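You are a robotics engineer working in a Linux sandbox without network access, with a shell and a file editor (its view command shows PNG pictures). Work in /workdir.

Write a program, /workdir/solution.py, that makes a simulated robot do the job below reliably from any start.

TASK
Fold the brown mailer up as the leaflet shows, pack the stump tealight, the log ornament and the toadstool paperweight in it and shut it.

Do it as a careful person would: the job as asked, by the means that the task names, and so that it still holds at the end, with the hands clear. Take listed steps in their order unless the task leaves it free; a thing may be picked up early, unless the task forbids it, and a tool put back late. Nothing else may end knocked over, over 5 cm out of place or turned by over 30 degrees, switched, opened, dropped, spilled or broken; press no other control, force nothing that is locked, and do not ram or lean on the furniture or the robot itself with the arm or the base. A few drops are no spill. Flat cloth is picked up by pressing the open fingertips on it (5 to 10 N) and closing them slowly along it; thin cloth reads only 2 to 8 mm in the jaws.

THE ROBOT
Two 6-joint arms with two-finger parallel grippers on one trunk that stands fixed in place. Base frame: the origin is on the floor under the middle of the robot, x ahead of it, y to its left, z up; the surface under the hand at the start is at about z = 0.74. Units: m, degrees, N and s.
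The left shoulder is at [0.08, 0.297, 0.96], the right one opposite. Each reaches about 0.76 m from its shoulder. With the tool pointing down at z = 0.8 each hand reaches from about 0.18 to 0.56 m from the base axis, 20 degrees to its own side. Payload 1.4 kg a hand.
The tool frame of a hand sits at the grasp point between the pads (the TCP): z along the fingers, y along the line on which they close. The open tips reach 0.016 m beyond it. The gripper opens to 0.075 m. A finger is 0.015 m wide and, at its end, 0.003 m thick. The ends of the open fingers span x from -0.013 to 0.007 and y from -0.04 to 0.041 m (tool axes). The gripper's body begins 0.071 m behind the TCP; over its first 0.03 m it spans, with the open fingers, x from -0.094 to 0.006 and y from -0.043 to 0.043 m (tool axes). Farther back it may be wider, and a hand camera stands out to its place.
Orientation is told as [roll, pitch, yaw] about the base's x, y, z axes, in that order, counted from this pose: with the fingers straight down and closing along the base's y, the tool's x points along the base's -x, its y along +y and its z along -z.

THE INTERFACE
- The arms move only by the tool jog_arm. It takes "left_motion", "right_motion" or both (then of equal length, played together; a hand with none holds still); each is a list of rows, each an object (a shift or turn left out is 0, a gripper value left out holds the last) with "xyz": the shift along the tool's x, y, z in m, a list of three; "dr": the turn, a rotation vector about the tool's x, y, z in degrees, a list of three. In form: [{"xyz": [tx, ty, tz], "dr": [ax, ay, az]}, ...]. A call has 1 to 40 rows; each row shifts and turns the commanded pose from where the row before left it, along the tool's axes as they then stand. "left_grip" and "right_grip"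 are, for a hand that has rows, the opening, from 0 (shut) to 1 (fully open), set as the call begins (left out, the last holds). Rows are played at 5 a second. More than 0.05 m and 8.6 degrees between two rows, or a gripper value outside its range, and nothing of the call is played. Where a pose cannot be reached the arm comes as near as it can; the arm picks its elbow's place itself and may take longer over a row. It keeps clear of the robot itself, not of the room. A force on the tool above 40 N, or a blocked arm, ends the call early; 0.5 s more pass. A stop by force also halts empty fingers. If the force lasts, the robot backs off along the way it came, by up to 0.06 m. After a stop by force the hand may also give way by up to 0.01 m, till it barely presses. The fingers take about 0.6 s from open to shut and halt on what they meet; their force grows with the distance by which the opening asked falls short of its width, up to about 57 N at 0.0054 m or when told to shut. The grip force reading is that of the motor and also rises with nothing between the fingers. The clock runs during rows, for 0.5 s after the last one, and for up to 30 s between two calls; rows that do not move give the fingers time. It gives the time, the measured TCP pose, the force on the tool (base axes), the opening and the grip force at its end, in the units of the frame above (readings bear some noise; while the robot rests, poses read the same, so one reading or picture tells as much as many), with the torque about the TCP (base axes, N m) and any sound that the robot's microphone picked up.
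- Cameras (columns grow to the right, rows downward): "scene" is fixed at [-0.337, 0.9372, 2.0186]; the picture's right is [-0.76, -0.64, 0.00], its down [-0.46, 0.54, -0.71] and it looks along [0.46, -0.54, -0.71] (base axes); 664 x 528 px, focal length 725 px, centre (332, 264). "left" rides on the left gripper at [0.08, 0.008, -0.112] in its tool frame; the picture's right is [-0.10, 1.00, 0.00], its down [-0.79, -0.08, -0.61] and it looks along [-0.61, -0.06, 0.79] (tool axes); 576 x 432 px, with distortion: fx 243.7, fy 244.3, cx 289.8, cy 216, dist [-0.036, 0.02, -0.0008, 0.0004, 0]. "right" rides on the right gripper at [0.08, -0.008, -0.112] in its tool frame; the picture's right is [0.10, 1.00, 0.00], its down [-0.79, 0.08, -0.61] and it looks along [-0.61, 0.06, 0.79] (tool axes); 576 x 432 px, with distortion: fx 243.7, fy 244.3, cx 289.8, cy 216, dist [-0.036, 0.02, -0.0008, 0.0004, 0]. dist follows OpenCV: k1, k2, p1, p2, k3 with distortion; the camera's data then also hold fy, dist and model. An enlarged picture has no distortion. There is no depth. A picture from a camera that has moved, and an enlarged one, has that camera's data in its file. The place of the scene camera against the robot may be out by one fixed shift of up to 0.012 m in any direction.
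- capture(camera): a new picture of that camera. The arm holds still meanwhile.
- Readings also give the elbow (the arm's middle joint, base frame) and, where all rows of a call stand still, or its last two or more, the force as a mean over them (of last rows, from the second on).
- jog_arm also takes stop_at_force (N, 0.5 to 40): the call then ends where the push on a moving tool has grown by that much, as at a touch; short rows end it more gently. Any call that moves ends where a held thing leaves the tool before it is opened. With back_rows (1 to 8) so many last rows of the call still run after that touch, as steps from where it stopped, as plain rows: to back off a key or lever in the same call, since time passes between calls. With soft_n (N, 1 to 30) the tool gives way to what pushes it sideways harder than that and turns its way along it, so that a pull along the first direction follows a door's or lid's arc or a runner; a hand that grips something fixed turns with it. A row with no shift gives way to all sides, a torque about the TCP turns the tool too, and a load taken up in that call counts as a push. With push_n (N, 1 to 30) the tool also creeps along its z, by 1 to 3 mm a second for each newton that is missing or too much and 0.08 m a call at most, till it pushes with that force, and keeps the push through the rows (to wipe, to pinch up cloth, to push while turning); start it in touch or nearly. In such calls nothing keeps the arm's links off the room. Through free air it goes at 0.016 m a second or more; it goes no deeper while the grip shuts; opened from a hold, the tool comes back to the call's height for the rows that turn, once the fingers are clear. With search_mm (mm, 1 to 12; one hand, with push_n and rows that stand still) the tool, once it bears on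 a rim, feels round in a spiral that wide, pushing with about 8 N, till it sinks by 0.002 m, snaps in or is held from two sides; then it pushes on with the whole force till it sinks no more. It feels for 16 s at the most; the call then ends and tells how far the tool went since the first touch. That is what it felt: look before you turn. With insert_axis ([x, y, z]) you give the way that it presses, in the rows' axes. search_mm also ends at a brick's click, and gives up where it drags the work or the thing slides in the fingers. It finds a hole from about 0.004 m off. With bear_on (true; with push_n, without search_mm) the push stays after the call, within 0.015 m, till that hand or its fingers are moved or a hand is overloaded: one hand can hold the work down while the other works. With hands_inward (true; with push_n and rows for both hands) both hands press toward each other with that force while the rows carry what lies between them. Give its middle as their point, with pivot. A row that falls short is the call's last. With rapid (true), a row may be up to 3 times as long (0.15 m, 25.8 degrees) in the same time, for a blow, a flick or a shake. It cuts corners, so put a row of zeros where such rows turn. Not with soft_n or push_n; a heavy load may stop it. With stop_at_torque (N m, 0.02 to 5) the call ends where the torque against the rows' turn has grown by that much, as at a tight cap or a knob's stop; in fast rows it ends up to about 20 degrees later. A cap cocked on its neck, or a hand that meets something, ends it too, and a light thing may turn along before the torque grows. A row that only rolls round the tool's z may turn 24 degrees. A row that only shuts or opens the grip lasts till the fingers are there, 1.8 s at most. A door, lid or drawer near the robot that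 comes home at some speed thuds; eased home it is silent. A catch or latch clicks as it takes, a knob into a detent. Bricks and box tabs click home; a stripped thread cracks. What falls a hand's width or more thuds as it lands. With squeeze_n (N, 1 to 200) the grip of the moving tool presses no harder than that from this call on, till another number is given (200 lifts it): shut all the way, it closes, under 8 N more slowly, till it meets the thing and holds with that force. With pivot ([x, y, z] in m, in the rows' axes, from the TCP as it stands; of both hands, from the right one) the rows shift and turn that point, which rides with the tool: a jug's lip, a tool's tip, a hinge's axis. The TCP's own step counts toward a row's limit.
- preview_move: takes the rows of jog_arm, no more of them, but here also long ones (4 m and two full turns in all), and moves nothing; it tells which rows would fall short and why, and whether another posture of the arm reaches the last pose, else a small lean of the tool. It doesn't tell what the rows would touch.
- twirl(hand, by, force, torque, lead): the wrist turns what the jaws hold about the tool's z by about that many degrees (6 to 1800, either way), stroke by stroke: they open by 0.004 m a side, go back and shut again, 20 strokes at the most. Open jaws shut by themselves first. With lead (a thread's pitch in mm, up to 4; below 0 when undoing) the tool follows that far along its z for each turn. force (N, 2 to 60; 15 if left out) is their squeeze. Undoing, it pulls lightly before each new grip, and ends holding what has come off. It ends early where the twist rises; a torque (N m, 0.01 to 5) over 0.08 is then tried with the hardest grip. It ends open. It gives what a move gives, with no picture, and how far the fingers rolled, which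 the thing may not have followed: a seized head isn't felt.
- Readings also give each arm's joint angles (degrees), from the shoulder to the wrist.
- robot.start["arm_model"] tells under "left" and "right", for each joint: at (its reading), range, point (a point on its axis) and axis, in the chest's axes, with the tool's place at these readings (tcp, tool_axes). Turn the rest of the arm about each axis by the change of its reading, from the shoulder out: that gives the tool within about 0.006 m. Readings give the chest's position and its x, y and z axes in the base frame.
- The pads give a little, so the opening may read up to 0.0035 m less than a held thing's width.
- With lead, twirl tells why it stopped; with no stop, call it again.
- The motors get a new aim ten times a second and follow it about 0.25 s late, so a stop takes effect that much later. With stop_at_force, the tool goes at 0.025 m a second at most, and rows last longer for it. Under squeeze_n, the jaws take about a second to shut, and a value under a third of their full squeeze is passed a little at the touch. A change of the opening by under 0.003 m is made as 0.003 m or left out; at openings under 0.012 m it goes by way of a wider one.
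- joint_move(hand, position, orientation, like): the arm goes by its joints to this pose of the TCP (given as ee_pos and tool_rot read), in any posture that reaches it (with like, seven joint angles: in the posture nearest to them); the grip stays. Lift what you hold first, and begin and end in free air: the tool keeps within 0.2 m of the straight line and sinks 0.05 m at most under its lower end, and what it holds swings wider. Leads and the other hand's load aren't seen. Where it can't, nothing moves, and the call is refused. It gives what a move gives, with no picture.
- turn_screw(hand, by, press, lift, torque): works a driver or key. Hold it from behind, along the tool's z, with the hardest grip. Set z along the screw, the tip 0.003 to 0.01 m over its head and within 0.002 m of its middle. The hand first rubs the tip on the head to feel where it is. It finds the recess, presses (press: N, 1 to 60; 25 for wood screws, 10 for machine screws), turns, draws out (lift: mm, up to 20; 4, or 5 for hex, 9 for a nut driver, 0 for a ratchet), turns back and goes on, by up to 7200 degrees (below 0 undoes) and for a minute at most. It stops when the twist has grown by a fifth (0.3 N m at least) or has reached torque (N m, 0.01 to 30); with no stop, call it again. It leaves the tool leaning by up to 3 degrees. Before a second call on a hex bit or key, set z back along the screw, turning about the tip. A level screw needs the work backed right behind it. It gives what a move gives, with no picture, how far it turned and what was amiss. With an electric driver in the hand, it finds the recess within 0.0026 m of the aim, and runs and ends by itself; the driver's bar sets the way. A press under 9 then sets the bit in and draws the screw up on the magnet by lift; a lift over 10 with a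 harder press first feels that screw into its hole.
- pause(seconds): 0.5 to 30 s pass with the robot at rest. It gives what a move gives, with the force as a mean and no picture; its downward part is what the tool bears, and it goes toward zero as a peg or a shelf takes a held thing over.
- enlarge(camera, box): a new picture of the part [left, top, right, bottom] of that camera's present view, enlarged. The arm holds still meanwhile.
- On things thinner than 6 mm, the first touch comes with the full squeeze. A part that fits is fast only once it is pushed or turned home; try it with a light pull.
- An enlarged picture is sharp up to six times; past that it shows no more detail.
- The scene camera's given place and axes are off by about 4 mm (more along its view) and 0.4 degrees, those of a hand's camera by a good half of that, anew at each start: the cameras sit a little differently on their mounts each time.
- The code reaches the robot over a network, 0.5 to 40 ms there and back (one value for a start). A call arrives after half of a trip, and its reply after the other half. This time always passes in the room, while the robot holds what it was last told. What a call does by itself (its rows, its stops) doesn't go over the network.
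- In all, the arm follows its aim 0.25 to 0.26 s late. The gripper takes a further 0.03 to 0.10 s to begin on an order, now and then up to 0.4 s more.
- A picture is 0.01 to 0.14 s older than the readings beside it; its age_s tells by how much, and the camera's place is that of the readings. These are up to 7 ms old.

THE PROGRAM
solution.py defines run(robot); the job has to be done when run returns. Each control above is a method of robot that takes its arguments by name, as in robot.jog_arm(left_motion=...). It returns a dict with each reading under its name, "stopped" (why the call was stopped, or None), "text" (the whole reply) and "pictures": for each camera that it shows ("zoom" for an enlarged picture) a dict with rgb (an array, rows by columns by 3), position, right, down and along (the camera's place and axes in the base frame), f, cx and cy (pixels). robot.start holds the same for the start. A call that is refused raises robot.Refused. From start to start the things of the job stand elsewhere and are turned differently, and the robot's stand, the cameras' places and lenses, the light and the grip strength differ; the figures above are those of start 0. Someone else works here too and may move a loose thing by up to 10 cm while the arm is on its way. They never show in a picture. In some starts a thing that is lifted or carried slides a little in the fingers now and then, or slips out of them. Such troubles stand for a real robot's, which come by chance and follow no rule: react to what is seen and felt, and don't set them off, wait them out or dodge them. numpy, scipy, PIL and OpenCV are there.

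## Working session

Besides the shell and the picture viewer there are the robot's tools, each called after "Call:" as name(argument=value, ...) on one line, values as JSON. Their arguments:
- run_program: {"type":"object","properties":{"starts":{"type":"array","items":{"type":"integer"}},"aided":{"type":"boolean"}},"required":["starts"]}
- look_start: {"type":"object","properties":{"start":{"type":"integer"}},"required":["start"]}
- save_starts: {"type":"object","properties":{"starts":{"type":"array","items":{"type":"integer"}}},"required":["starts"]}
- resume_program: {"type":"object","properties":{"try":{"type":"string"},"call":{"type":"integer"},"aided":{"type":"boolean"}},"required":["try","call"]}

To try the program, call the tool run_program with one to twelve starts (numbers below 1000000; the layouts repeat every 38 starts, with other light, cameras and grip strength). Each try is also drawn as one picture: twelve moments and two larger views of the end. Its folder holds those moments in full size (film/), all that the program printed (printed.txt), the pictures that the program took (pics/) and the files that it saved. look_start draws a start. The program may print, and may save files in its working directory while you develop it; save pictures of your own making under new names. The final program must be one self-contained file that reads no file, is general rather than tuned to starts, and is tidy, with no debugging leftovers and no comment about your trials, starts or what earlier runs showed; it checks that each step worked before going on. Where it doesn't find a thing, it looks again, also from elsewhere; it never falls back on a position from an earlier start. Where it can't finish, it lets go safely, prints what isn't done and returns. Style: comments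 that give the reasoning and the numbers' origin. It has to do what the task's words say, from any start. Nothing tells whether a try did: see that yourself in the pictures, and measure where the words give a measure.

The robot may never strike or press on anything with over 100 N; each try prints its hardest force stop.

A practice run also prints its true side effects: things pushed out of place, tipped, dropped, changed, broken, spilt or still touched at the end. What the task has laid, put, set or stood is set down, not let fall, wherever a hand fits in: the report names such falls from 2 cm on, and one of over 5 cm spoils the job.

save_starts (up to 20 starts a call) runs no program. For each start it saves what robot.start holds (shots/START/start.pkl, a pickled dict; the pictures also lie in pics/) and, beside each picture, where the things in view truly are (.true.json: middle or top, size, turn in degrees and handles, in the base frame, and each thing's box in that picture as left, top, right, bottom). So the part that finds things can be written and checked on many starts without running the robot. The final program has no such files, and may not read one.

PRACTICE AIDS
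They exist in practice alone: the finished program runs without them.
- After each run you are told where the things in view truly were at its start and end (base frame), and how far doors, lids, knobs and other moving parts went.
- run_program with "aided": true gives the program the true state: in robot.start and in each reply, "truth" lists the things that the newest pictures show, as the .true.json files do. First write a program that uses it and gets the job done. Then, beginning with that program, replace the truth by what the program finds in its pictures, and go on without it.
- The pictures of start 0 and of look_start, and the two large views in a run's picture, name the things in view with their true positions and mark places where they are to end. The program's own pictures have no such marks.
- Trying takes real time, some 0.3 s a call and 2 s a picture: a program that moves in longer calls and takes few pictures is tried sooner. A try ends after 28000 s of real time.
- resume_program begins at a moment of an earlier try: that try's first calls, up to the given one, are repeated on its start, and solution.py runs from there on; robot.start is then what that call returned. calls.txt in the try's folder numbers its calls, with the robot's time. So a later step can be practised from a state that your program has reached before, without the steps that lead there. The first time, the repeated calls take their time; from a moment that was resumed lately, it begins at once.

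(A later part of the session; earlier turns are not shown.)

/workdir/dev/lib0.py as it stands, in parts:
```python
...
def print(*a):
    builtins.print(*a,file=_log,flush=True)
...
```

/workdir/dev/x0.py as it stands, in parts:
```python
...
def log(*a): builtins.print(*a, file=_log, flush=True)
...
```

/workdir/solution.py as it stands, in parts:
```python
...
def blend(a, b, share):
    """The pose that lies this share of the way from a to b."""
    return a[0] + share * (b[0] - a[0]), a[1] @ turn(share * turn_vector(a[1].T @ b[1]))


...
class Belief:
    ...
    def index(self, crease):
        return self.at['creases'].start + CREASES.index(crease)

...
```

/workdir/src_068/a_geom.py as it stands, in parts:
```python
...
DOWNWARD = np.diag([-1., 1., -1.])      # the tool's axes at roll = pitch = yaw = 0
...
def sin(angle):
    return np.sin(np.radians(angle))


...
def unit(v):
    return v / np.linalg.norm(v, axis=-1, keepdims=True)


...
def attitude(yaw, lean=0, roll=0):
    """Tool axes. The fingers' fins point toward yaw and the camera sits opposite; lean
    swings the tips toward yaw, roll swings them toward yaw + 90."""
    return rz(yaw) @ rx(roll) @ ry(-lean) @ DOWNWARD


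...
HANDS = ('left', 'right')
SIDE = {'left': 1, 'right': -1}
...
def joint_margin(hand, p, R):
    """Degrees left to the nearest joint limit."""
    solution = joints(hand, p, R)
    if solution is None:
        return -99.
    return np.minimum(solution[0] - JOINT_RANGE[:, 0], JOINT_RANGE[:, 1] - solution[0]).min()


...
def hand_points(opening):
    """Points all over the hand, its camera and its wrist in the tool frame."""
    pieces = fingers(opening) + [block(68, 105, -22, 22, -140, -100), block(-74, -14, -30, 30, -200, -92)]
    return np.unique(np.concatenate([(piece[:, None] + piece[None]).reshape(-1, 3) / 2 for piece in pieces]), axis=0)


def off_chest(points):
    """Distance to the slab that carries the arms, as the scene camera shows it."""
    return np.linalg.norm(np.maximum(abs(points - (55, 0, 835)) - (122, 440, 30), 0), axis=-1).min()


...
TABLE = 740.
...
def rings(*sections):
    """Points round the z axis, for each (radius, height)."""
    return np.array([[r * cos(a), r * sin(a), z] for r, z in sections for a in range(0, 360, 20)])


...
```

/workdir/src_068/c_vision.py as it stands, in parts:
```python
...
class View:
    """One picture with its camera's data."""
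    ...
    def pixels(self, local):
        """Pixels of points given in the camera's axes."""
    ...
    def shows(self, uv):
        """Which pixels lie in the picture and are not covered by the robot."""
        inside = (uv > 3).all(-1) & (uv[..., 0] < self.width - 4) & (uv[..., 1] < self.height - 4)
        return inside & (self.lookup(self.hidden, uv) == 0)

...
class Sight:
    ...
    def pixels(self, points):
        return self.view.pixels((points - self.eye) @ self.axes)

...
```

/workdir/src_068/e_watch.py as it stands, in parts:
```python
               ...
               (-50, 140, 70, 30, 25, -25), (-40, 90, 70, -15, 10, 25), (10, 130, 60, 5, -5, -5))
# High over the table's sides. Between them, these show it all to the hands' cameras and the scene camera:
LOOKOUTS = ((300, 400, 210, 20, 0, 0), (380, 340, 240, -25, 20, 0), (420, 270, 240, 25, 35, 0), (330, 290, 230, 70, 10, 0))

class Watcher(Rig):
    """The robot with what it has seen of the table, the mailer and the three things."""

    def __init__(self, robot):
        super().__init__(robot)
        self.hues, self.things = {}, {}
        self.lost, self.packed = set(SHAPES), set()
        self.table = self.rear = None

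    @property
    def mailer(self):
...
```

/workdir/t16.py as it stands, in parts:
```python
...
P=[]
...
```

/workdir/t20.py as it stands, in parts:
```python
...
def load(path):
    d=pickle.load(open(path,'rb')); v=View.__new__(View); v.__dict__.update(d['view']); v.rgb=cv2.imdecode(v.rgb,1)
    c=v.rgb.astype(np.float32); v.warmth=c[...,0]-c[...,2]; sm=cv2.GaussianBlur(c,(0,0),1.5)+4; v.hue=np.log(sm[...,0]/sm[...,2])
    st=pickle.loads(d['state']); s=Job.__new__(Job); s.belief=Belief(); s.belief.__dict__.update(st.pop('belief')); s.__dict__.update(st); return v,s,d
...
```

View /workdir/v/a.png

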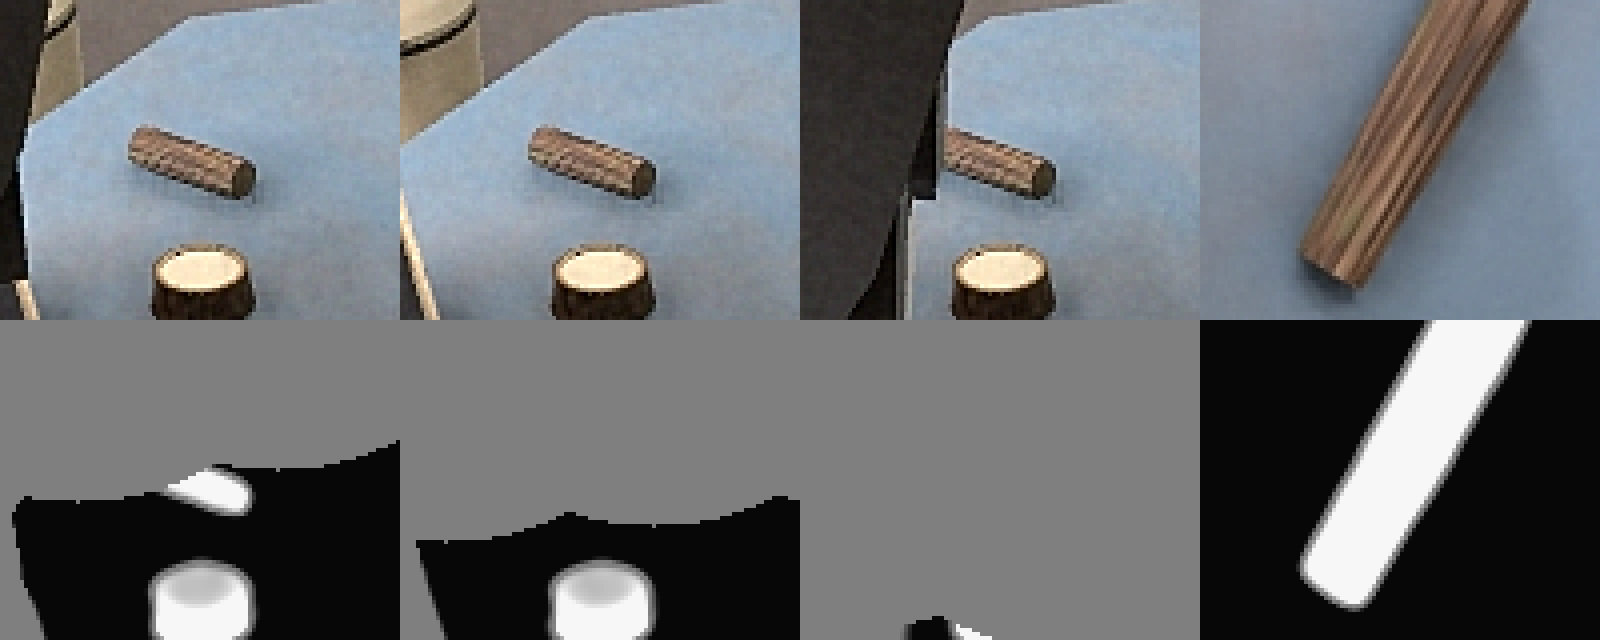

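```bash
cd /workdir && python3 t16.py 2>&1 | tail -36; sed -n 1,110p src/g_fold.py
```

```text
    0  3  6  9  12 15 18 21 24 27 30 33 36 39 42 45 48 51 54 57 60 
180 X9 X9 X9 X9 X9 X9 X9 X9 X9 X9 X9 X9 X9 X9 X9 X9 o6 .  .  .  .  
200 X9 X9 X9 X9 X9 X9 X9 X9 X9 X9 X9 X9 X9 X9 X9 X9 .4 .  .  .  .  
220 .6 .6 .6 .6 .6 .6 .6 .6 .6 .6 .6 .6 .6 .6 .6 .5 .  .  .  .  .  
240 .  .  .  .  .  .  .  .  .  .  .  .  .  .  .  .  .  .  .  .  .  
260 .  .  .  .  .  .  .  .  .  .  .  .  .  .  .  .  .  .  .  .  .  
280 .  .  .  .  .  .  .  .  .  .  .  .  .  .  .  .  .  .  .  .  .  
300 .  .  .  .  .  .  .  .  .  .  .  .  .  .  .  .  .  .  .  .  .  
320 .  .  .  .  .  .  .  .  .  .  .  .  .  .  .  .  .  .  .  .  .  
340 .  .  .  .  .  .  .  .  .  .  .  .  .  .  .  .  .  .  .  .  .  
360 .  .  .  .  .  .  .  .  .  .  .  .  .  .  .  .  .  .  .  .  .  
380 .  .  .  .  .  .  .  .  .  .  .  .  .  .  .  .  .  .  .  .  .  
400 .  .  .  .  .  .  .  .  .  .  .  .  .  .  .  .  .  .  .  .  .  
420 .  .  .  .  .  .  .  .  .  .  .  .  .  .  .  .  .  .  .  .  .  
440 .  .  .  .  .  .  .  .  .  .  .  .  .  .  .  .  .  .  .  .  .  
460 .  .  .  .  .  .  .  .  .  .  .  .  .  .  .  .  .  .  .  .  .  
480 .  .  .  .  .  .  .  .  .  .  .  .  .  .  .  .  .  .  .  .  .  
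500 .  .  .  .  .  .  .  .  .  .  .  .  .  .  .  .  .  .  .  .  .  
520 .  .  .  .  .  .  .  .  .  .  .  .  .  .  .  .  .  .  .  .  .  
540 .  .  .  .  .  .  .  .  .  .  .  .  .  .  .  .  .  .  .  .  .  
560 .  .  .  .  .  .  .  .  .  .  .  .  .  .  .  .  .  .  .  .  .  
580 .  .  .  .  .  .  .  .  .  .  .  .  .  .  .  .  .  .  .  .  .  
600 .  .  .  .  .  .  .  .  .  .  .  .  .  .  .  .  .  .  .  .  .  
620 .1 .  .  .  .  .  .  .  .  .  .  .  .  .  .  .  .  .  .  .  .1 
640 .2 .1 .  .  .  .  .  .  .  .  .  .  .  .  .  .  .  .  .  .1 .2 
660 .3 .2 .2 .1 .  .  .  .  .  .  .  .  .  .  .  .  .  .1 .2 .2 .3 
680 X5 o3 .2 .2 .2 .1 .1 .  .  .  .  .  .  .  .1 .1 .2 .2 .2 o3 X5 
700 X9 X5 X5 .2 .2 .2 .1 .1 .1 .2 .2 .2 .1 .1 .1 .2 .2 .2 X5 X5 X9 
720 X9 X9 X9 X5 X4 X3 .3 .3 .2 .2 .2 .2 .2 .3 .3 X3 X4 X5 X9 X9 X9 
740 X9 X9 X9 X9 X9 X7 X5 X3 X3 X4 X5 X4 X3 X3 X5 X7 X9 X9 X9 X9 X9 
760 X9 X9 X9 X9 X9 X9 X9 X9 X9 X9 X9 X9 X9 X9 X9 X9 X9 X9 X9 X9 X9 
114 [((238, -148), 'toa', 18), ((242, 309), 'log', 4), ((243, 233), 'log', 33), ((247, 288), 'log', 8), ((253, 433), 'log', 19), ((261, 418), 'stu', 34), ((264, 384), 'stu', 18), ((267, -382), 'toa', 6), ((267, 58), 'stu', 3), ((280, 397), 'stu', 24)] [((597, -314), 'toa', 29), ((598, -297), 'toa', 22), ((609, 499), 'stu', 31), ((617, 336), 'stu', 20), ((623, 387), 'stu', 37), ((628, 319), 'log', 30), ((630, 201), 'log', 5), ((630, 299), 'log', 10), ((639, 258), 'log', 17), ((640, 332), 'stu', 16)] [((267, 58), 'stu', 3), ((313, -93), 'toa', 7), ((370, 99), 'stu', 2), ((595, -112), 'toa', 15), ((555, -131), 'toa', 13), ((359, 133), 'stu', 6)] [((609, 499), 'stu', 31), ((449, 503), 'stu', 28), ((339, 505), 'stu', 26), ((285, 511), 'log', 18), ((356, 514), 'log', 35), ((513, 558), 'log', 15)]


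# --------------------------------------------------------------------- folding

PAD = np.array([0, 12.5, 17.5])         # the inner corner of the outer fingertip, with the fingers 25 mm open
HEEL = np.array([4, 0, 16.5])           # the tips' edge on the camera's side
BAR = np.array([6, 0, -67.5])           # where the fingers' carrier bridges the gap between them
UPPER_TIP = np.array([0, -6, 17])       # the inner fingertip, with the fingers 12 mm open
TCP = np.zeros(3)
TABLE_FRICTION = .45                    # under card
END = {'left': '-', 'right': '+'}       # the box's end on each hand's side while the lid is at the far side


def toward(angle):
    return np.array([cos(angle), sin(angle)])


def upright(angle):
    """(ahead, up) along a panel that has turned by angle from upright toward the robot."""
    return np.array([-sin(angle), cos(angle)])


class Folder(Porter):
    """The moves of the folding. Each begins and ends with the hands clear of the card.

    A crease springs back to about half of the largest angle that it has been bent to, so every
    one that has to stand by itself is bent nearly flat first."""

    def __init__(self, robot):
        super().__init__(robot)
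        self.lid_hand = self.front_hand = self.clamped = None
        self.seated, self.lid_height = set(), np.inf

    def sideways(self):
        return abs(wrap(self.mailer[2] + 90)) > 45

    def over_lid(self, hand):
        """The way in over the standing lid while that is on the hand's side. Only a leaning hand gets this high."""
        ahead = np.clip(390 - self.mailer[0], -50, 25)      # keeps to the middle of the arm's reach
        return [self.at(hand, ahead, 190, 245, 0, 25, 35), self.at(hand, ahead + 20, -25, 245, 0, 35, 20),
                self.at(hand, ahead + 10, -30, 170, -10, 25, 0)]

    def raised(self, hand):
        """The hand's pose lifted so far that it clears the walls and the flaps."""
        return lifted(self.goal[hand], max(0, TABLE + 125 - self.goal[hand][0][2]))

    def stand_by(self):
        """Up, then aside, with the cameras on the mailer."""
        origin = np.r_[self.mailer[:2].clip((370, -60), (470, 60)), TABLE]
        paths = {}
        for hand in HANDS:
            paths[hand] = [self.raised(hand)]
            if hand == self.lid_hand and self.sideways() and self.angle('back') > 45 and self.spot(hand)[1] < 60:
                paths[hand] = self.over_lid(hand)[::-1]
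            R = attitude(-45 * SIDE[hand], 25, -15 * SIDE[hand])
            paths[hand].append((origin + (-30, 220 * SIDE[hand], 200) - R @ TIP, R))
        self.move(paths)

    def withdraw(self):
        """After a move that went wrong: let go and get clear. The hand that moved last goes first,
        while the other one still holds the mailer; fingers that may lie under a flap draw back."""
        for hand in sorted(HANDS, key=lambda hand: hand not in self.last_moved):
            self.settle(hand)
            p, R = self.goal[hand]
            with suppress(Missed):
                self.move({}, grip={hand: min(75, self.opening(hand) + 16)}, rest=3)
            with suppress(Missed):
                self.move({hand: [(p - 60 * abs(R[2, 1]) * R[:, 2], R)]}, step=15)
            with suppress(Missed):
                self.move({hand: [self.raised(hand)]}, step=20)

    # ----------------------------------------------------------- moving the card

    def route(self, target):
        """Places (x, y, yaw) from where the mailer is to target, 20 mm or 6 degrees apart, clear of the leaflet."""
        start = self.mailer
        count = int(max(np.linalg.norm(target[:2] - start[:2]) / 20, abs(target[2] - start[2]) / 6)) + 1
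        route = np.linspace(start, target, count + 1)
        for place in route[1:-1]:
            points = card_points(place, self.belief.angles())
            place[0] -= max(0, (points[:, 0] + 20 - self.rear_at(points[:, 1])).max())
        return route

    @staticmethod
    def dragging(hand, point, force=np.zeros(3)):
        # Close in, the hand leans back to keep its camera off the chest; far out, it leans ahead for reach.
        R = attitude(0, np.interp(point[0], (250, 360, 450, 560), (-20, 15, 15, 35)), -25 * SIDE[hand])
        return pressing(hand, (point - R @ TIP, R), TIP, force)

    def drag_paths(self, route, reserve):
        """For each hand the path of a spot on the card, such that both can follow the route farthest."""
        spots = np.array([(u, v, CARD) for u in (-60, 0, 60) for v in (-70, 0, 85, 165, 228)]
                         + [(s * u, v, CARD) for s in (1, -1) for u, v in ((122, 0), (165, 0), (100, 75), (100, -75))], float)
        paths, points = np.stack([laid(spots, place) for place in route], 1), hand_points(0)

        def room(hand, spot):
            pose = self.dragging(hand, spot)
            return min(self.room(hand, (pose, lifted(pose, 50)), points), self.inside_table(spot) - 25)
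        rooms = {hand: np.array([[room(hand, spot) for spot in path] for path in paths]) for hand in HANDS}
        best = (0, None)
        for i, left in enumerate(paths):
            for j, right in enumerate(paths):
                # 75 mm sideways between the tips let the wrists clear each other.
                slack = np.min([rooms['left'][i], rooms['right'][j], (left[:, 1] - right[:, 1] - 75) / 4], 0)
                count = np.argmin(np.r_[slack > reserve, False])
                apart = np.linalg.norm(spots[i] - spots[j])
                if count > 1 and apart > 160:
                    score = count + slack[:count].min() / 20 + min(apart, 280) / 600
                    if score > best[0]:
                        best = score, {'left': left[:count], 'right': right[:count]}
```

```bash
cd /workdir && cat > t21.py <<'E'
import sys,glob,pickle,itertools
for f in sorted(glob.glob('/workdir/src/*.py')): exec(open(f).read())
from multiprocessing import Pool
XS,YS=np.arange(210,761,25),np.arange(-660,661,30)
CAMR=np.array([[-.10,1,0],[-.79,-.08,-.61],[-.61,-.06,.79]]); 
def pose(h,x,y,z,yaw,lean,roll): return np.array([x,y*SIDE[h],TABLE+z],float),attitude(-yaw*SIDE[h],lean,-roll*SIDE[h])
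def euler(R):
    M=R@DOWNWARD.T; return np.degrees([np.arctan2(M[2,1],M[2,2]),-np.arcsin(M[2,0]),np.arctan2(M[1,0],M[0,0])])
def view(h,L):
    rep={}
    for k in HANDS: p,R=pose(k,*L); rep.update({k+'_ee_pos':p/1000,k+'_tool_rot':euler(R),k+'_width':0})
    p,R=pose(h,*L); s=SIDE[h]; A=np.array([[-.10*s,1,0],[-.79,-.08*s,-.61],[-.61,-.06*s,.79]])@R.T
    return View(h,dict(rgb=np.zeros((432,576,3),np.uint8),f=243.7,fy=244.3,cx=289.8,cy=216,dist=[-.036,.02,-.0008,.0004,0],position=(p+R@(80,8*s,-112))/1000,right=A[0],down=A[1],along=A[2]),rep)
ring=rings((55,10))
def cover(L):
    out=np.zeros((len(XS),len(YS)),bool); G=np.stack(np.meshgrid(XS,YS,TABLE,indexing='ij'),-1)[:,:,0]
    for h in HANDS:
        v=view(h,L); loc=(G[:,:,None]+ring-v.position)@v.axes
        ok=(v.shows(v.pixels(loc))&(loc[...,2]>20)).all(-1)&(unit(v.position-G)[...,2]>sin(36))
        out|=ok
    return out
def show(c):
    for i,x in list(enumerate(XS))[::-1]: print('%3d '%x+''.join(str(k) if k else '.' for k in c[i,::-1]))
def ok(L):
    for h in HANDS:
        p,R=pose(h,*L); P=hand_points(0)@R.T+p
        if joint_margin(h,p,R)<10 or off_chest(P)<60: return False
    return True
def one(L): return (L,cover(L)) if ok(L) else None
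if __name__=='__main__':
    base=sum(cover(L).astype(int) for L in LOOKOUTS); show(base)
    for L in LOOKOUTS:
        p,R=pose('left',*L); P=hand_points(0)@R.T+p; print(L,joint_margin('left',p,R),P.min(0),P.max(0))
    cands=list(itertools.product((280,330,380,420),(200,270,340,400),(210,240),(-90,-70,-50,-25,0,25,50,70),(-10,0,10,20,35),(0,)))
    with Pool(8) as p: R=[r for r in p.map(one,cands) if r]
    print(len(R)); pickle.dump(R,open('v/cands.pkl','wb'))
    need=(XS[:,None]<=700)&(XS[:,None]>=230)&(abs(YS)<=630)
    c=base.copy()
    for _ in range(4):
        R.sort(key=lambda r:-(r[1]&(c==0)&need).sum()); print([(r[0],(r[1]&(c==0)&need).sum()) for r in R[:5]]); c=c+R[0][1]; show(c)
E
time python3 t21.py
```

```text
760 .............................................
735 .............................................
710 ...........11211.............11211...........
685 ........1112233222.........2223322111........
660 .....11221123333322.......22333332111211.....
635 ..1111111112333333321...1233333333111111111..
610 .1122111.113333333331...133333333311.1112211.
585 11222211..23333333332...23333333333..11222211
560 12222211..123333333321.122333333321..11222221
535 1222222211122333333221.1223333332211122222221
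510 222222221112223333321111123333322211122222222
485 222222221112222233321111123332222211122222222
460 122222221112222212222111222312222211122222222
435 122222221111211111222111222111112111122222221
410 12222222111.111211112111211112111.11122222221
385 122222221...112211111212111112211...122222221
360 112222111...1222111111.1111112221...111222211
335 .112111111..2222111111.1111112222..111111211.
310 .....11111111222211111111111222211111111.....
285 .......1111112222222211122222222111111.......
260 ........11111222222222222222222211111........
235 ..........1112222222211122222222111..........
210 ............112222221111112222211............
(300, 400, 210, 20, 0, 0) 19.191577786674927 [193.80783166 327.44332383 934.        ] [ 403.03797252  456.58535271 1150.        ]
(380, 340, 240, -25, 20, 0) 31.337347438907294 [237.88249789 258.126292   963.25481735] [ 457.14941947  406.47258429 1193.24801476]
(420, 270, 240, 25, 35, 0) 48.92832522200379 [259.97284051 214.97049913 964.02568511] [ 472.60964788  360.2251184  1186.27506515]
(330, 290, 230, 70, 10, 0) 18.0013607554786 [265.64546857 199.39993743 953.37483506] [ 398.02964717  417.53781145 1179.81151575]
997
[((420, 340, 210, -90, 0, 0), np.int64(92)), ((420, 400, 210, -90, 0, 0), np.int64(90)), ((380, 340, 240, -70, 0, 0), np.int64(88)), ((330, 400, 240, -70, 0, 0), np.int64(86)), ((380, 340, 210, -70, 0, 0), np.int64(86))]
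760 .....11111.........................11111.....
735 ....1111111.......................1111111....
710 ...1111111121211.............1121211111111...
685 ..1111112223333222.........2223323222111111..
660 ..11122332234333322.......22333343222322111..
635 .12222222223433333321...12333333442222222221.
610 .12332221224433333331...13333333442212223321.
585 112233221134433333332...233333334441122332211
560 1222222211234333333321.1223333334321122322221
535 1222222322233333333221.1223333333322232222221
510 222222222223323333321111123333323322222222222
485 222222221223322233321111123332223322122222222
460 122222221123322212222111222312223321122222222
435 122222221122311111222111222111113221122222221
410 122222221121211211112111211112112121122222221
385 122222221111212211111212111112212111122222221
360 1122221121112222111111.1111112222111211222211
335 .112112222112222111111.111111222211222211211.
310 .....22222221222211111111111222212222222.....
285 .1111112222212222222211122222222122222111111.
260 111111112222122222222222222222221222211111111
235 111111111122122222222111222222221221111111111
210 .1111111111111222222111111222221111111111111.
[((330, 270, 240, -25, 0, 0), np.int64(34)), ((330, 200, 240, -25, 0, 0), np.int64(34)), ((380, 200, 210, -50, -10, 0), np.int64(33)), ((330, 200, 240, -50, 0, 0), np.int64(33)), ((280, 200, 240, -50, 0, 0), np.int64(32))]
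760 .....11111.........................11111.....
735 ....1111111....1.............1....1111111....
710 ...11111111212121111.....11112121211111111...
685 ..11111122233332331111.11113333323222111111..
660 ..11122332234333433111111133433343222322111..
635 .1222222222343334443211123444333442222222221.
610 .1243222122443334444211124444433442212223421.
585 112333221134433444443111344444334441122333211
560 123332221123433444443212334444334321122333321
535 133332232223333444433212334444333322232233331
510 233333222223323444432222234444323322222333332
485 333333321223322344432222234443223322123333333
460 233333331123322323333222333423223321133333333
435 233333332122311222333222333222113221233333332
410 233333332221212322223222322223212122233333332
385 233333332221223322222323222223322122233333332
360 2233332232223333222221.1222223333222322333322
335 1223223333223333222111.1112223333223333223221
310 111113333333233321111111111123332333333311111
285 .2222223333323222222211122222223233333222222.
260 112222223333122222222222222222221333322222211
235 111122222122122222222111222222221221222222111
210 .1111221111111222222111111222221111111221111.
[((380, 400, 240, 25, 10, 0), np.int64(6)), ((330, 400, 240, 25, 0, 0), np.int64(6)), ((330, 400, 210, 25, -10, 0), np.int64(6)), ((380, 400, 210, 25, 0, 0), np.int64(5)), ((420, 400, 210, 25, 0, 0), np.int64(5))]
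760 .....11111.........................11111.....
735 ...12222221....1.............1....12222221...
710 .1122222221212121111.....1111212121222222211.
685 1122222233233332331111.1111333332323322222211
660 112223344323433343311111113343334323343322211
635 .23333333323433344432111234443334423333333321
610 .2354333232443334444211124444433442323334532.
585 123444332234433444453111354444334442233444321
560 134443332223433444553212345444334322233444431
535 144443343323333445544212445544333323343344441
510 234444333323323555543222345555323323333444442
485 333444432323323455543323345554323323234444333
460 233344442234433434444323444534334432244443333
435 233334443233422333444323444333224332344433332
410 233333343332323433334323433334323233343333332
385 233333333332334433333434333334433233333333332
360 223333223233444433333212333334444332322333322
335 122322333323444433322212223334444323333223221
310 111113333333344432222222222234442333333311111
285 .2222223333323333333311123333333233333222222.
260 112222223333122333222222222333221333322222211
235 111122222122122222222111222222221221222222111
210 .1111221111111222222111111222221111111221111.
[((420, 200, 240, 70, 20, 0), np.int64(1)), ((420, 200, 210, 70, 10, 0), np.int64(1)), ((420, 200, 240, 70, 10, 0), np.int64(1)), ((330, 200, 210, -25, -10, 0), np.int64(1)), ((330, 200, 240, -25, 0, 0), np.int64(1))]
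760 .....11111......1111.....1111......11111.....
735 ...12222221....211111...111112....12222221...
710 .112222222121213222211.112222312121222222211.
685 112222223323333344222212222444332323322222211
660 112223344323433454422222224454334323343322211
635 .23333333323433455543222345554334423333333321
610 .2354333232443345555322235555533442323334532.
585 123444332234433555564222465555334442233444321
560 134443332223433455664323456554334322233444431
535 144443343323333456655313556654333323343344441
510 234444333323323566654322456665323323333444442
485 333444432323323466654423456664323323234444333
460 233344442234433435555424555634334432244443333
435 233334443233422334555424555433224332344433332
410 233333343332323434445434544434323233343333332
385 233333333332334434444545444434433233333333332
360 223333223233444434444323444434444332322333322
335 122322333323444433433323334334444323333223221
310 111113333333344432333333333234442333333311111
285 .2222223333323333344422234433333233333222222.
260 112222223333122333333333333333221333322222211
235 111122222122122222333222333222221221222222111
210 .1111221111111222223222222222221111111221111.
real	0m11.672s
user	0m17.422s
sys	0m5.024s
```

```bash
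cd /workdir && for r in runs/068_start10* runs/069_start10*; do echo -n "$(basename $r) $(wc -l < $r/calls.txt): "; grep joint_move $r/calls.txt | awk '$1>2{printf "%s(%ds) ",$1,$2}'; echo; done
cat > t22.py <<'E'
exec(open('t21.py').read().split("if __name__")[0])
R=pickle.load(open('v/cands.pkl','rb')); base=sum(cover(L).astype(int) for L in LOOKOUTS)
def env(L):
    p,Q=pose('left',*L); P=hand_points(0)@Q.T+p; return P[:,1].max()<458 and P[:,1].min()>198 and P[:,0].min()>193 and joint_margin('left',p,Q)>17
R=[r for r in R if env(r[0])]; need=(XS[:,None]<=690)&(XS[:,None]>=230)&(abs(YS)<=660)&(abs(YS)>=150)
o=[]
for i,a in enumerate(R):
    for b in R[i+1:]:
        c=base+a[1]+b[1]; o.append((int(((c==0)&need).sum()*4+((c==1)&need).sum()),a[0],b[0]))
o.sort(); print(len(R),*o[:8],sep='\n'); show(base+cover(o[0][1])+cover(o[0][2]))
E
python3 t22.py
```

```text
068_start1023 485: 100(101s) 104(105s) 
068_start1024 479: 
068_start1025 508: 313(474s) 317(478s) 
068_start1026 443: 
068_start1027 481: 
068_start1028 536: 454(667s) 455(668s) 459(672s) 
068_start1029 497: 101(100s) 105(104s) 
068_start1030 517: 104(107s) 108(110s) 
068_start1031 530: 
068_start1032 533: 88(87s) 89(88s) 90(89s) 94(93s) 129(132s) 133(135s) 
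068_start1033 505: 99(100s) 103(103s) 
068_start1034 501: 260(383s) 261(384s) 265(388s) 282(412s) 283(412s) 287(417s) 
069_start1035 483: 
069_start1036 485: 
069_start1037 502: 260(386s) 261(387s) 265(391s) 
069_start1038 514: 68(55s) 72(59s) 344(504s) 345(505s) 349(509s) 
069_start1039 454: 
069_start1040 495: 116(117s) 120(120s) 
069_start1041 466: 
069_start1042 500: 302(446s) 303(447s) 307(451s) 
069_start1043 441: 
069_start1044 64: 57(37s) 61(40s) 
069_start1045 495: 105(102s) 109(106s) 
069_start1046 478: 
166
(157, (380, 340, 210, -70, 0, 0), (380, 400, 240, 0, 10, 0))
(171, (380, 340, 210, -70, 0, 0), (420, 340, 240, 0, 10, 0))
(173, (330, 340, 240, -50, 10, 0), (420, 340, 240, 0, 10, 0))
(175, (330, 340, 240, -50, 10, 0), (380, 340, 210, -90, 0, 0))
(179, (380, 340, 210, -70, 0, 0), (380, 340, 240, 0, 10, 0))
(184, (330, 340, 210, -50, 10, 0), (380, 340, 210, -90, 0, 0))
(184, (380, 340, 210, -70, 10, 0), (380, 400, 240, 0, 10, 0))
(185, (280, 340, 210, -50, 0, 0), (380, 340, 210, -70, 10, 0))
760 ........11111...................11111........
735 .......111111...................111111.......
710 ...1111111122311.............1132211111111...
685 .11121112223343322.........22334332221112111.
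660 1111132332234444432.......2344444322232311111
635 112222222223445444421...124444544422222222211
610 122332121224445544441...144444544422122233221
585 223333221134455544443...344445554441122333322
560 2333332111234555444431.1334445554321112333332
535 2333333222234554444332.2334444554322223333332
510 333333331223445444432212234444544422133333333
485 333333332234444344432222234443444432233333333
460 233333332234443323333211333423344432233333333
435 233333332233432222333111333222234332233333332
410 233333332232322322222111222223223232233333332
385 122223332122323322211212112223323221233322221
360 1122221111112333221111.1111223332111111222211
335 1223222222112222111111.1111112222112222223221
310 111112222222122221111111111122221222222211111
285 111111122221122222222111222222221122221111111
260 111111112221122222222222222222221122211111111
235 111111111121122222222111222222221121111111111
210 1111111111..112222221111112222211..1111111111
```

```bash
cd /workdir && python3 - <<'E'
s=open('src/e_watch.py').read()
old=s[s.index("# High over the table's sides."):s.index("\n\nclass Watcher")]
new='''# High over the table's sides. Between them, these show the hands' cameras all that the arms can reach;
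# the scene camera alone would not do, as the arms may hide a corner from it in every pose.
LOOKOUTS = ((300, 400, 210, 20, 0, 0), (380, 340, 210, -70, 0, 0), (380, 340, 240, -25, 20, 0),
            (380, 400, 240, 0, 10, 0), (420, 270, 240, 25, 35, 0), (330, 290, 230, 70, 10, 0))
'''
open('src/e_watch.py','w').write(s.replace(old,new))
E
sed -n 1,16p src/e_watch.py; grep -n "LOOKOUTS" src/*.py
cat > t23.py <<'E'
exec(open('t21.py').read().split("if __name__")[0])
Ls=list(LOOKOUTS)+[LOOKOUTS[0]]
for a,b in zip(Ls,Ls[1:]):
    m,c,lo,hi=99,999,np.full(3,1e4),np.full(3,-1e4)
    for t in np.linspace(0,1,21):
        p,R=blend(pose('left',*a),pose('left',*b),t); P=hand_points(0)@R.T+p; m=min(m,joint_margin('left',p,R)); c=min(c,off_chest(P)); lo=np.minimum(lo,P.min(0)); hi=np.maximum(hi,P.max(0))
    print(a,b,round(m),round(c),lo.round(),hi.round())
E
python3 t23.py
python3 - <<'E'
import json
K={}
for r in ('068_start1025','068_start1028','068_start1032','068_start1034','069_start1037','069_start1038','069_start1042'):
    K[r[-4:]]=json.load(open('runs/%s/pics/000_scene.json'%r))['position']
open('dev/x70.py','w').write('''
_OLD = %r
_run = run
def run(robot):
    global LOOKOUTS
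    if any(np.allclose(robot.start['pictures']['scene']['position'], p, atol=2e-4) for p in _OLD):
        LOOKOUTS = LOOKOUTS[:1] + LOOKOUTS[2:3] + LOOKOUTS[4:]; log('OLD LOOKOUTS')
    _run(robot)
'''%list(K.values())); print(K)
E
./build.sh x70; cat S G
```

```text
# --------------------------------------------------------------------- looking

# Hand poses as (x, y to the hand's own side, height, inward yaw, lean, inward roll).
# Round the blank, in attitudes like those of the work, to measure the arms' errors:
CALIBRATION = ((-40, 160, 130, 45, 0, 0), (30, 160, 70, 95, 0, -20), (-20, 140, 60, 80, 25, 15),
               (-50, 140, 70, 30, 25, -25), (-40, 90, 70, -15, 10, 25), (10, 130, 60, 5, -5, -5))
# High over the table's sides. Between them, these show the hands' cameras all that the arms can reach;
# the scene camera alone would not do, as the arms may hide a corner from it in every pose.
LOOKOUTS = ((300, 400, 210, 20, 0, 0), (380, 340, 210, -70, 0, 0), (380, 340, 240, -25, 20, 0),
            (380, 400, 240, 0, 10, 0), (420, 270, 240, 25, 35, 0), (330, 290, 230, 70, 10, 0))


class Watcher(Rig):
    """The robot with what it has seen of the table, the mailer and the three things."""
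src/e_watch.py:11:LOOKOUTS = ((300, 400, 210, 20, 0, 0), (380, 340, 210, -70, 0, 0), (380, 340, 240, -25, 20, 0),
src/e_watch.py:49:        for lookout in LOOKOUTS:
src/e_watch.py:53:            if share > .4 or lookout is LOOKOUTS[-1]:
src/e_watch.py:55:        for lookout in LOOKOUTS:
src/e_watch.py:84:        for lookout in LOOKOUTS[::-1]:
src/e_watch.py:117:        for lookout in LOOKOUTS:
src/f_porter.py:114:            self.go_to([OTHER[hand]], *LOOKOUTS[0])
src/g_fold.py:150:        self.go_to([OTHER[hand]], *LOOKOUTS[0])
(300, 400, 210, 20, 0, 0) (380, 340, 210, -70, 0, 0) 17 136 [194. 234. 934.] [ 456.  457. 1150.]
(380, 340, 210, -70, 0, 0) (380, 340, 240, -25, 20, 0) 17 188 [238. 231. 934.] [ 464.  443. 1193.]
(380, 340, 240, -25, 20, 0) (380, 400, 240, 0, 10, 0) 19 188 [238. 258. 963.] [ 464.  443. 1193.]
(380, 400, 240, 0, 10, 0) (420, 270, 240, 25, 35, 0) 19 172 [248. 215. 963.] [ 473.  443. 1194.]
(420, 270, 240, 25, 35, 0) (330, 290, 230, 70, 10, 0) 18 172 [254. 199. 953.] [ 473.  418. 1190.]
(330, 290, 230, 70, 10, 0) (300, 400, 210, 20, 0, 0) 18 136 [194. 199. 934.] [ 409.  457. 1180.]
{'1025': [0.3206, 0.7309, 1.4492], '1028': [0.2807, -0.6455, 1.4264], '1032': [0.2412, 0.6827, 1.3321], '1034': [-0.0395, 0.7872, 1.8497], '1037': [0.3288, 0.6378, 1.6334], '1038': [0.1896, -0.5128, 1.4958], '1042': [0.1257, 0.5691, 1.6635]}
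#!/usr/bin/env python3
# usage: S RUN [starts] - compact summary of the logs
import sys,re,glob
run=sys.argv[1]
for d in ([ 'runs/%s_start%s'%(run,s) for s in sys.argv[2:]] or sorted(glob.glob('runs/%s_start*'%run))):
    out=[]; last=None; n=0
    for l in open(d+'/log.txt'):
        l=l.rstrip()
        if re.match(r'  \d|CAL|PLAN',l): continue
        if l.startswith('SEE'):
            m=re.search(r'card(\d+).*moved \((-?\d+),(-?\d+),(-?\d+)\)',l)
            if int(m[1])>=93 and abs(int(m[2]))+abs(int(m[3]))<25 and abs(int(m[4]))<10: continue
            t='see#%s:c%s(%s,%s,%s)'%(l.split()[1],*m.groups())
        elif l.startswith('TRY'):
            w=l.split()
            if w[-2]=='0': continue
            t='RETRY(%s %s#%s)'%(w[3],w[-2],w[-1])
        elif l.startswith('MARK'): t='['+l.split()[1]+'#'+l.split()[2]+']'
        elif l.endswith('heard: click, click'): t='CC'
        elif l.startswith(('PARK','PACK')): t=l.split()[0].lower()+':'+l.split()[1][:3]
        elif 'MARGIN' in l: t='margin(%s)'%' '.join(l.split()[1:4])
        elif 'WITHDRAW' in l: t='WD(%s)'%','.join(x for x in re.findall(r"'(\w+):",l) if x not in('move','achieve','act','run'))
        elif 'leant' in l: t='leant#'+l.split()[1][1:]; 
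        elif l.startswith('!! #'):
            t=l.split()[1]+':'+re.sub(r'; the commanded pose.*|\(the readings.*|, approached as far as the arm can| \(1 is at the shoulder\)|the ','',' '.join(l.split()[4:]))[:95]
        else: t=l[:200]
        k=re.sub(r'#\d+','',t)
        if k==last: n+=1; continue
        if n: out.append('x%d'%(n+1))
        n=0; last=k; out.append(t)
    s=' '.join(out)
    print(d[5:],s if len(s)<1100 else s[:850]+' ... '+s[-200:])
#!/bin/bash
# usage: G RUN_startS pattern lines [keep-regex]  - compact log excerpt without the side panels' angles
grep -m1 -A$3 "$2" runs/$1/log.txt | cut -c1-260 | sed -E 's/(fe|be|o|t|i)[+-]:-?[0-9]+ ?//g; s/^ +[0-9]+s //; s/F:(89|90|91) //; s/B:(89|90|91) //; s/w[+-]:9[3-6] //g; s/ \| / /; s/(crease_|lower_|front_)//'
```

Call:
run_program(starts=[1044,1025,1028,1032,1034,1037,1038,1042,1041,1023], aided=true)

```text
start 1044: the program ran to its end; ended at 788 s after 541 calls; force stops 0; side effects: none; picture: runs/071_start1044/film.png
truly, at the start (base frame, m): brown mailer middle [0.336, 0.093, 0.741], turned -68.0 degrees; stump tealight middle [0.264, 0.384, 0.75], turned 44.0 degrees; brown mailer inside top [0.34, 0.095, 0.743], turned -68.0 degrees; log ornament middle [0.285, 0.51, 0.75], turned -51.0 degrees; toadstool paperweight middle [0.238, -0.149, 0.75], turned 179.0 degrees; brown mailer front wall middle [0.259, 0.062, 0.741], turned to -0.0 degrees (shut 90.0, open 0.0); brown mailer right front ear middle [0.302, -0.043, 0.741], turned to -0.0 degrees (shut 90.0, open 0.0); brown mailer right outer wall middle [0.382, -0.021, 0.741], turned to -0.0 degrees (shut 90.0, open 0.0); brown mailer left front ear middle [0.217, 0.168, 0.741], turned to -0.0 degrees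 (shut 90.0, open 0.0); brown mailer right wall top middle [0.394, -0.051, 0.741], turned to 0.0 degrees (shut 90.0, open 0.0); brown mailer back wall middle [0.414, 0.125, 0.741], turned to -0.0 degrees (shut 90.0, open 0.0); brown mailer left outer wall middle [0.29, 0.207, 0.741], turned to -0.0 degrees (shut 90.0, open 0.0); brown mailer right inner wall middle [0.406, -0.081, 0.741], turned to 0.0 degrees (shut 90.0, open 0.0); brown mailer right back ear middle [0.455, 0.019, 0.741], turned to 0.0 degrees (shut 90.0, open 0.0); brown mailer left wall top middle [0.278, 0.238, 0.741], turned to 0.0 degrees (shut 90.0, open 0.0); brown mailer left back ear middle [0.37, 0.229, 0.741], turned to 0.0 degrees (shut 90.0, open 0.0)
truly, at the end (base frame, m): brown mailer middle [0.428, -0.006, 0.741], turned -90.0 degrees; brown mailer left wall top middle [0.428, 0.085, 0.8], turned to 93.6 degrees (shut 90.0, open 0.0); brown mailer right wall top middle [0.429, -0.096, 0.8], turned to 92.9 degrees (shut 90.0, open 0.0); brown mailer left outer wall middle [0.428, 0.088, 0.771], turned to 89.5 degrees (shut 90.0, open 0.0); brown mailer right outer wall middle [0.429, -0.099, 0.771], turned to 89.5 degrees (shut 90.0, open 0.0); brown mailer right front ear middle [0.398, -0.096, 0.77], turned to 89.5 degrees (shut 90.0, open 0.0); brown mailer left lid wing middle [0.429, 0.075, 0.777], turned to 94.8 degrees (shut 90.0, open 0.0); brown mailer left inner wall middle [0.428, 0.081, 0.771], turned to 85.7 degrees (shut 90.0, open 0.0); brown mailer right lid wing middle [0.43, -0.086, 0.777], turned to 94.7 degrees (shut 90.0, open 0.0); brown mailer right inner wall middle [0.429, -0.092, 0.771], turned to 86.4 degrees (shut 90.0, open 0.0); brown mailer lid middle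 [0.429, -0.006, 0.798], turned to 91.4 degrees (shut 90.0, open 0.0); brown mailer front wall middle [0.374, -0.006, 0.771], turned to 89.3 degrees (shut 90.0, open 0.0); brown mailer tuck flap middle [0.377, -0.006, 0.77], turned to 88.1 degrees (shut 90.0, open 0.0); brown mailer back wall middle [0.482, -0.005, 0.771], turned to 91.1 degrees (shut 90.0, open 0.0); mailer leaflet middle [0.729, 0.081, 0.873], turned -89.0 degrees; resin scale middle [0.38, -0.67, 0.887], turned -90.0 degrees
truly, parts that move: brown mailer front wall turns from 90 (shut) to 0 (open) degrees: -0 at the start, -0.1 to 145 on the way, 89.3 at the end; brown mailer right front ear turns from 90 (shut) to 0 (open) degrees: -0 at the start, -22.2 to 172 on the way, 89.5 at the end; brown mailer right outer wall turns from 90 (shut) to 0 (open) degrees: -0 at the start, -0 to 95.2 on the way, 89.5 at the end; brown mailer left front ear turns from 90 (shut) to 0 (open) degrees: -0 at the start, -22.2 to 172 on the way, 89.5 at the end; brown mailer right wall top turns from 90 (shut) to 0 (open) degrees: 0 at the start, 0 to 95 on the way, 92.9 at the end; brown mailer back wall turns from 90 (shut) to 0 (open) degrees: -0 at the start, -0 to 155.2 on the way, 91.1 at the end; brown mailer left outer wall turns from 90 (shut) to 0 (open) degrees: -0 at the start, -0 to 94.1 on the way, 89.5 at the end; brown mailer right inner wall turns from 90 (shut) to 0 (open) degrees: 0 at the start, 0 to 110.5 on the way, 86.4 at the end

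start 1025: the program ran to its end; ended at 696 s after 464 calls; force stops 0; side effects: none; picture: runs/071_start1025/film.png
truly, at the start (base frame, m): brown mailer middle [0.472, 0.135, 0.741], turned -149.0 degrees; stump tealight middle [0.623, 0.387, 0.75], turned -166.0 degrees; brown mailer inside top [0.474, 0.131, 0.743], turned -149.0 degrees; log ornament middle [0.358, 0.314, 0.75], turned -39.0 degrees; toadstool paperweight middle [0.476, -0.168, 0.75], turned -41.0 degrees; brown mailer right inner wall middle [0.311, 0.038, 0.741], turned to 0.0 degrees (shut 90.0, open 0.0); brown mailer right wall top middle [0.339, 0.055, 0.741], turned to 0.0 degrees (shut 90.0, open 0.0); brown mailer right outer wall middle [0.367, 0.072, 0.741], turned to -0.0 degrees (shut 90.0, open 0.0); brown mailer right back ear middle [0.417, 0.006, 0.741], turned to 0.0 degrees (shut 90.0, open 0.0); brown mailer right front ear middle [0.333, 0.147, 0.741], turned to -0.0 degrees (shut 90.0, open 0.0); brown mailer right lid wing middle [0.468, -0.061, 0.741], turned to 0.0 degrees (shut 90.0, open 0.0); brown mailer front wall middle [0.43, 0.206, 0.741], turned to 0.0 degrees (shut 90.0, open 0.0); brown mailer back wall middle [0.515, 0.063, 0.741], turned to -0.0 degrees (shut 90.0, open 0.0); brown mailer lid middle [0.557, -0.007, 0.741], turned to -0.0 degrees (shut 90.0, open 0.0); brown mailer left front ear middle [0.528, 0.263, 0.741], turned to -0.0 degrees (shut 90.0, open 0.0); brown mailer tuck flap middle [0.597, -0.075, 0.741], turned to -0.0 degrees (shut 90.0, open 0.0)
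truly, at the end (base frame, m): brown mailer middle [0.421, 0.005, 0.741], turned -91.0 degrees; brown mailer right wall top middle [0.42, -0.085, 0.8], turned to 92.9 degrees (shut 90.0, open 0.0); brown mailer left wall top middle [0.422, 0.095, 0.8], turned to 93.5 degrees (shut 90.0, open 0.0); brown mailer right outer wall middle [0.42, -0.089, 0.771], turned to 89.5 degrees (shut 90.0, open 0.0); brown mailer left outer wall middle [0.422, 0.098, 0.771], turned to 89.5 degrees (shut 90.0, open 0.0); brown mailer right front ear middle [0.39, -0.085, 0.77], turned to 89.5 degrees (shut 90.0, open 0.0); brown mailer right lid wing middle [0.421, -0.076, 0.777], turned to 94.4 degrees (shut 90.0, open 0.0); brown mailer right inner wall middle [0.421, -0.082, 0.771], turned to 86.4 degrees (shut 90.0, open 0.0); brown mailer left lid wing middle [0.423, 0.085, 0.777], turned to 94.8 degrees (shut 90.0, open 0.0); brown mailer left inner wall middle [0.422, 0.091, 0.771], turned to 85.8 degrees (shut 90.0, open 0.0); brown mailer lid middle [0.422, 0.005, 0.798], turned to 91.4 degrees (shut 90.0, open 0.0); brown mailer front wall middle [0.367, 0.005, 0.771], turned to 89.3 degrees (shut 90.0, open 0.0); brown mailer tuck flap middle [0.37, 0.005, 0.77], turned to 88.1 degrees (shut 90.0, open 0.0); brown mailer back wall middle [0.475, 0.004, 0.771], turned to 91.1 degrees (shut 90.0, open 0.0)
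truly, parts that move: brown mailer right inner wall turns from 90 (shut) to 0 (open) degrees: 0 at the start, 0 to 111.1 on the way, 86.4 at the end; brown mailer right wall top turns from 90 (shut) to 0 (open) degrees: 0 at the start, 0 to 97.9 on the way, 92.9 at the end; brown mailer right outer wall turns from 90 (shut) to 0 (open) degrees: -0 at the start, -0 to 95.1 on the way, 89.5 at the end; brown mailer right back ear turns from 90 (shut) to 0 (open) degrees: 0 at the start, -66.7 to 164.8 on the way, 89.5 at the end; brown mailer right front ear turns from 90 (shut) to 0 (open) degrees: -0 at the start, -31.8 to 172 on the way, 89.5 at the end; brown mailer right lid wing turns from 90 (shut) to 0 (open) degrees: 0 at the start, 0 to 172 on the way, 94.4 at the end; brown mailer front wall turns from 90 (shut) to 0 (open) degrees: 0 at the start, -0.1 to 148.3 on the way, 89.3 at the end; brown mailer back wall turns from 90 (shut) to 0 (open) degrees: -0 at the start, -0 to 157.9 on the way, 91.1 at the end

start 1028: the program ran to its end; ended at 705 s after 474 calls; force stops 0; side effects: none; picture: runs/071_start1028/film.png
truly, at the start (base frame, m): brown mailer middle [0.539, -0.048, 0.741], turned 108.0 degrees; stump tealight middle [0.37, 0.099, 0.75], turned -112.0 degrees; brown mailer inside top [0.536, -0.05, 0.743], turned 108.0 degrees; log ornament middle [0.362, 0.329, 0.75], turned 146.0 degrees; toadstool paperweight middle [0.458, -0.311, 0.75], turned -73.0 degrees; brown mailer tuck flap middle [0.308, -0.123, 0.741], turned to -0.0 degrees (shut 90.0, open 0.0); brown mailer lid middle [0.382, -0.099, 0.741], turned to -0.0 degrees (shut 90.0, open 0.0); brown mailer right lid wing middle [0.35, -0.001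, 0.741], turned to 0.0 degrees (shut 90.0, open 0.0); brown mailer left lid wing middle [0.413, -0.198, 0.741], turned to 0.0 degrees (shut 90.0, open 0.0); brown mailer back wall middle [0.46, -0.074, 0.741], turned to -0.0 degrees (shut 90.0, open 0.0); brown mailer right back ear middle [0.426, 0.035, 0.741], turned to 0.0 degrees (shut 90.0, open 0.0); brown mailer left back ear middle [0.496, -0.182, 0.741], turned to 0.0 degrees (shut 90.0, open 0.0); brown mailer right inner wall middle [0.482, 0.131, 0.741], turned to 0.0 degrees (shut 90.0, open 0.0); brown mailer right wall top middle [0.492, 0.1, 0.741], turned to 0.0 degrees (shut 90.0, open 0.0); brown mailer right outer wall middle [0.502, 0.069, 0.741], turned to -0.0 degrees (shut 90.0, open 0.0); brown mailer left outer wall middle [0.577, -0.165, 0.741], turned to -0.0 degrees (shut 90.0, open 0.0)
truly, at the end (base frame, m): brown mailer middle [0.426, 0.001, 0.741], turned -90.0 degrees; brown mailer right wall top middle [0.426, -0.089, 0.8], turned to 92.9 degrees (shut 90.0, open 0.0); brown mailer left wall top middle [0.426, 0.091, 0.8], turned to 93.6 degrees (shut 90.0, open 0.0); brown mailer right outer wall middle [0.426, -0.092, 0.771], turned to 89.5 degrees (shut 90.0, open 0.0); brown mailer right lid wing middle [0.426, -0.079, 0.777], turned to 95.1 degrees (shut 90.0, open 0.0); brown mailer right inner wall middle [0.426, -0.085, 0.771], turned to 86.4 degrees (shut 90.0, open 0.0); brown mailer left outer wall middle [0.426, 0.095, 0.771], turned to 89.5 degrees (shut 90.0, open 0.0); brown mailer left front ear middle [0.396, 0.091, 0.77], turned to 89.5 degrees (shut 90.0, open 0.0); brown mailer left lid wing middle [0.427, 0.081, 0.777], turned to 95.1 degrees (shut 90.0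, open 0.0); brown mailer left inner wall middle [0.426, 0.088, 0.771], turned to 85.7 degrees (shut 90.0, open 0.0); brown mailer lid middle [0.426, 0.001, 0.798], turned to 91.4 degrees (shut 90.0, open 0.0); brown mailer front wall middle [0.372, 0.001, 0.771], turned to 89.3 degrees (shut 90.0, open 0.0); brown mailer tuck flap middle [0.375, 0.001, 0.77], turned to 88.2 degrees (shut 90.0, open 0.0); brown mailer back wall middle [0.479, 0.001, 0.771], turned to 91.2 degrees (shut 90.0, open 0.0)
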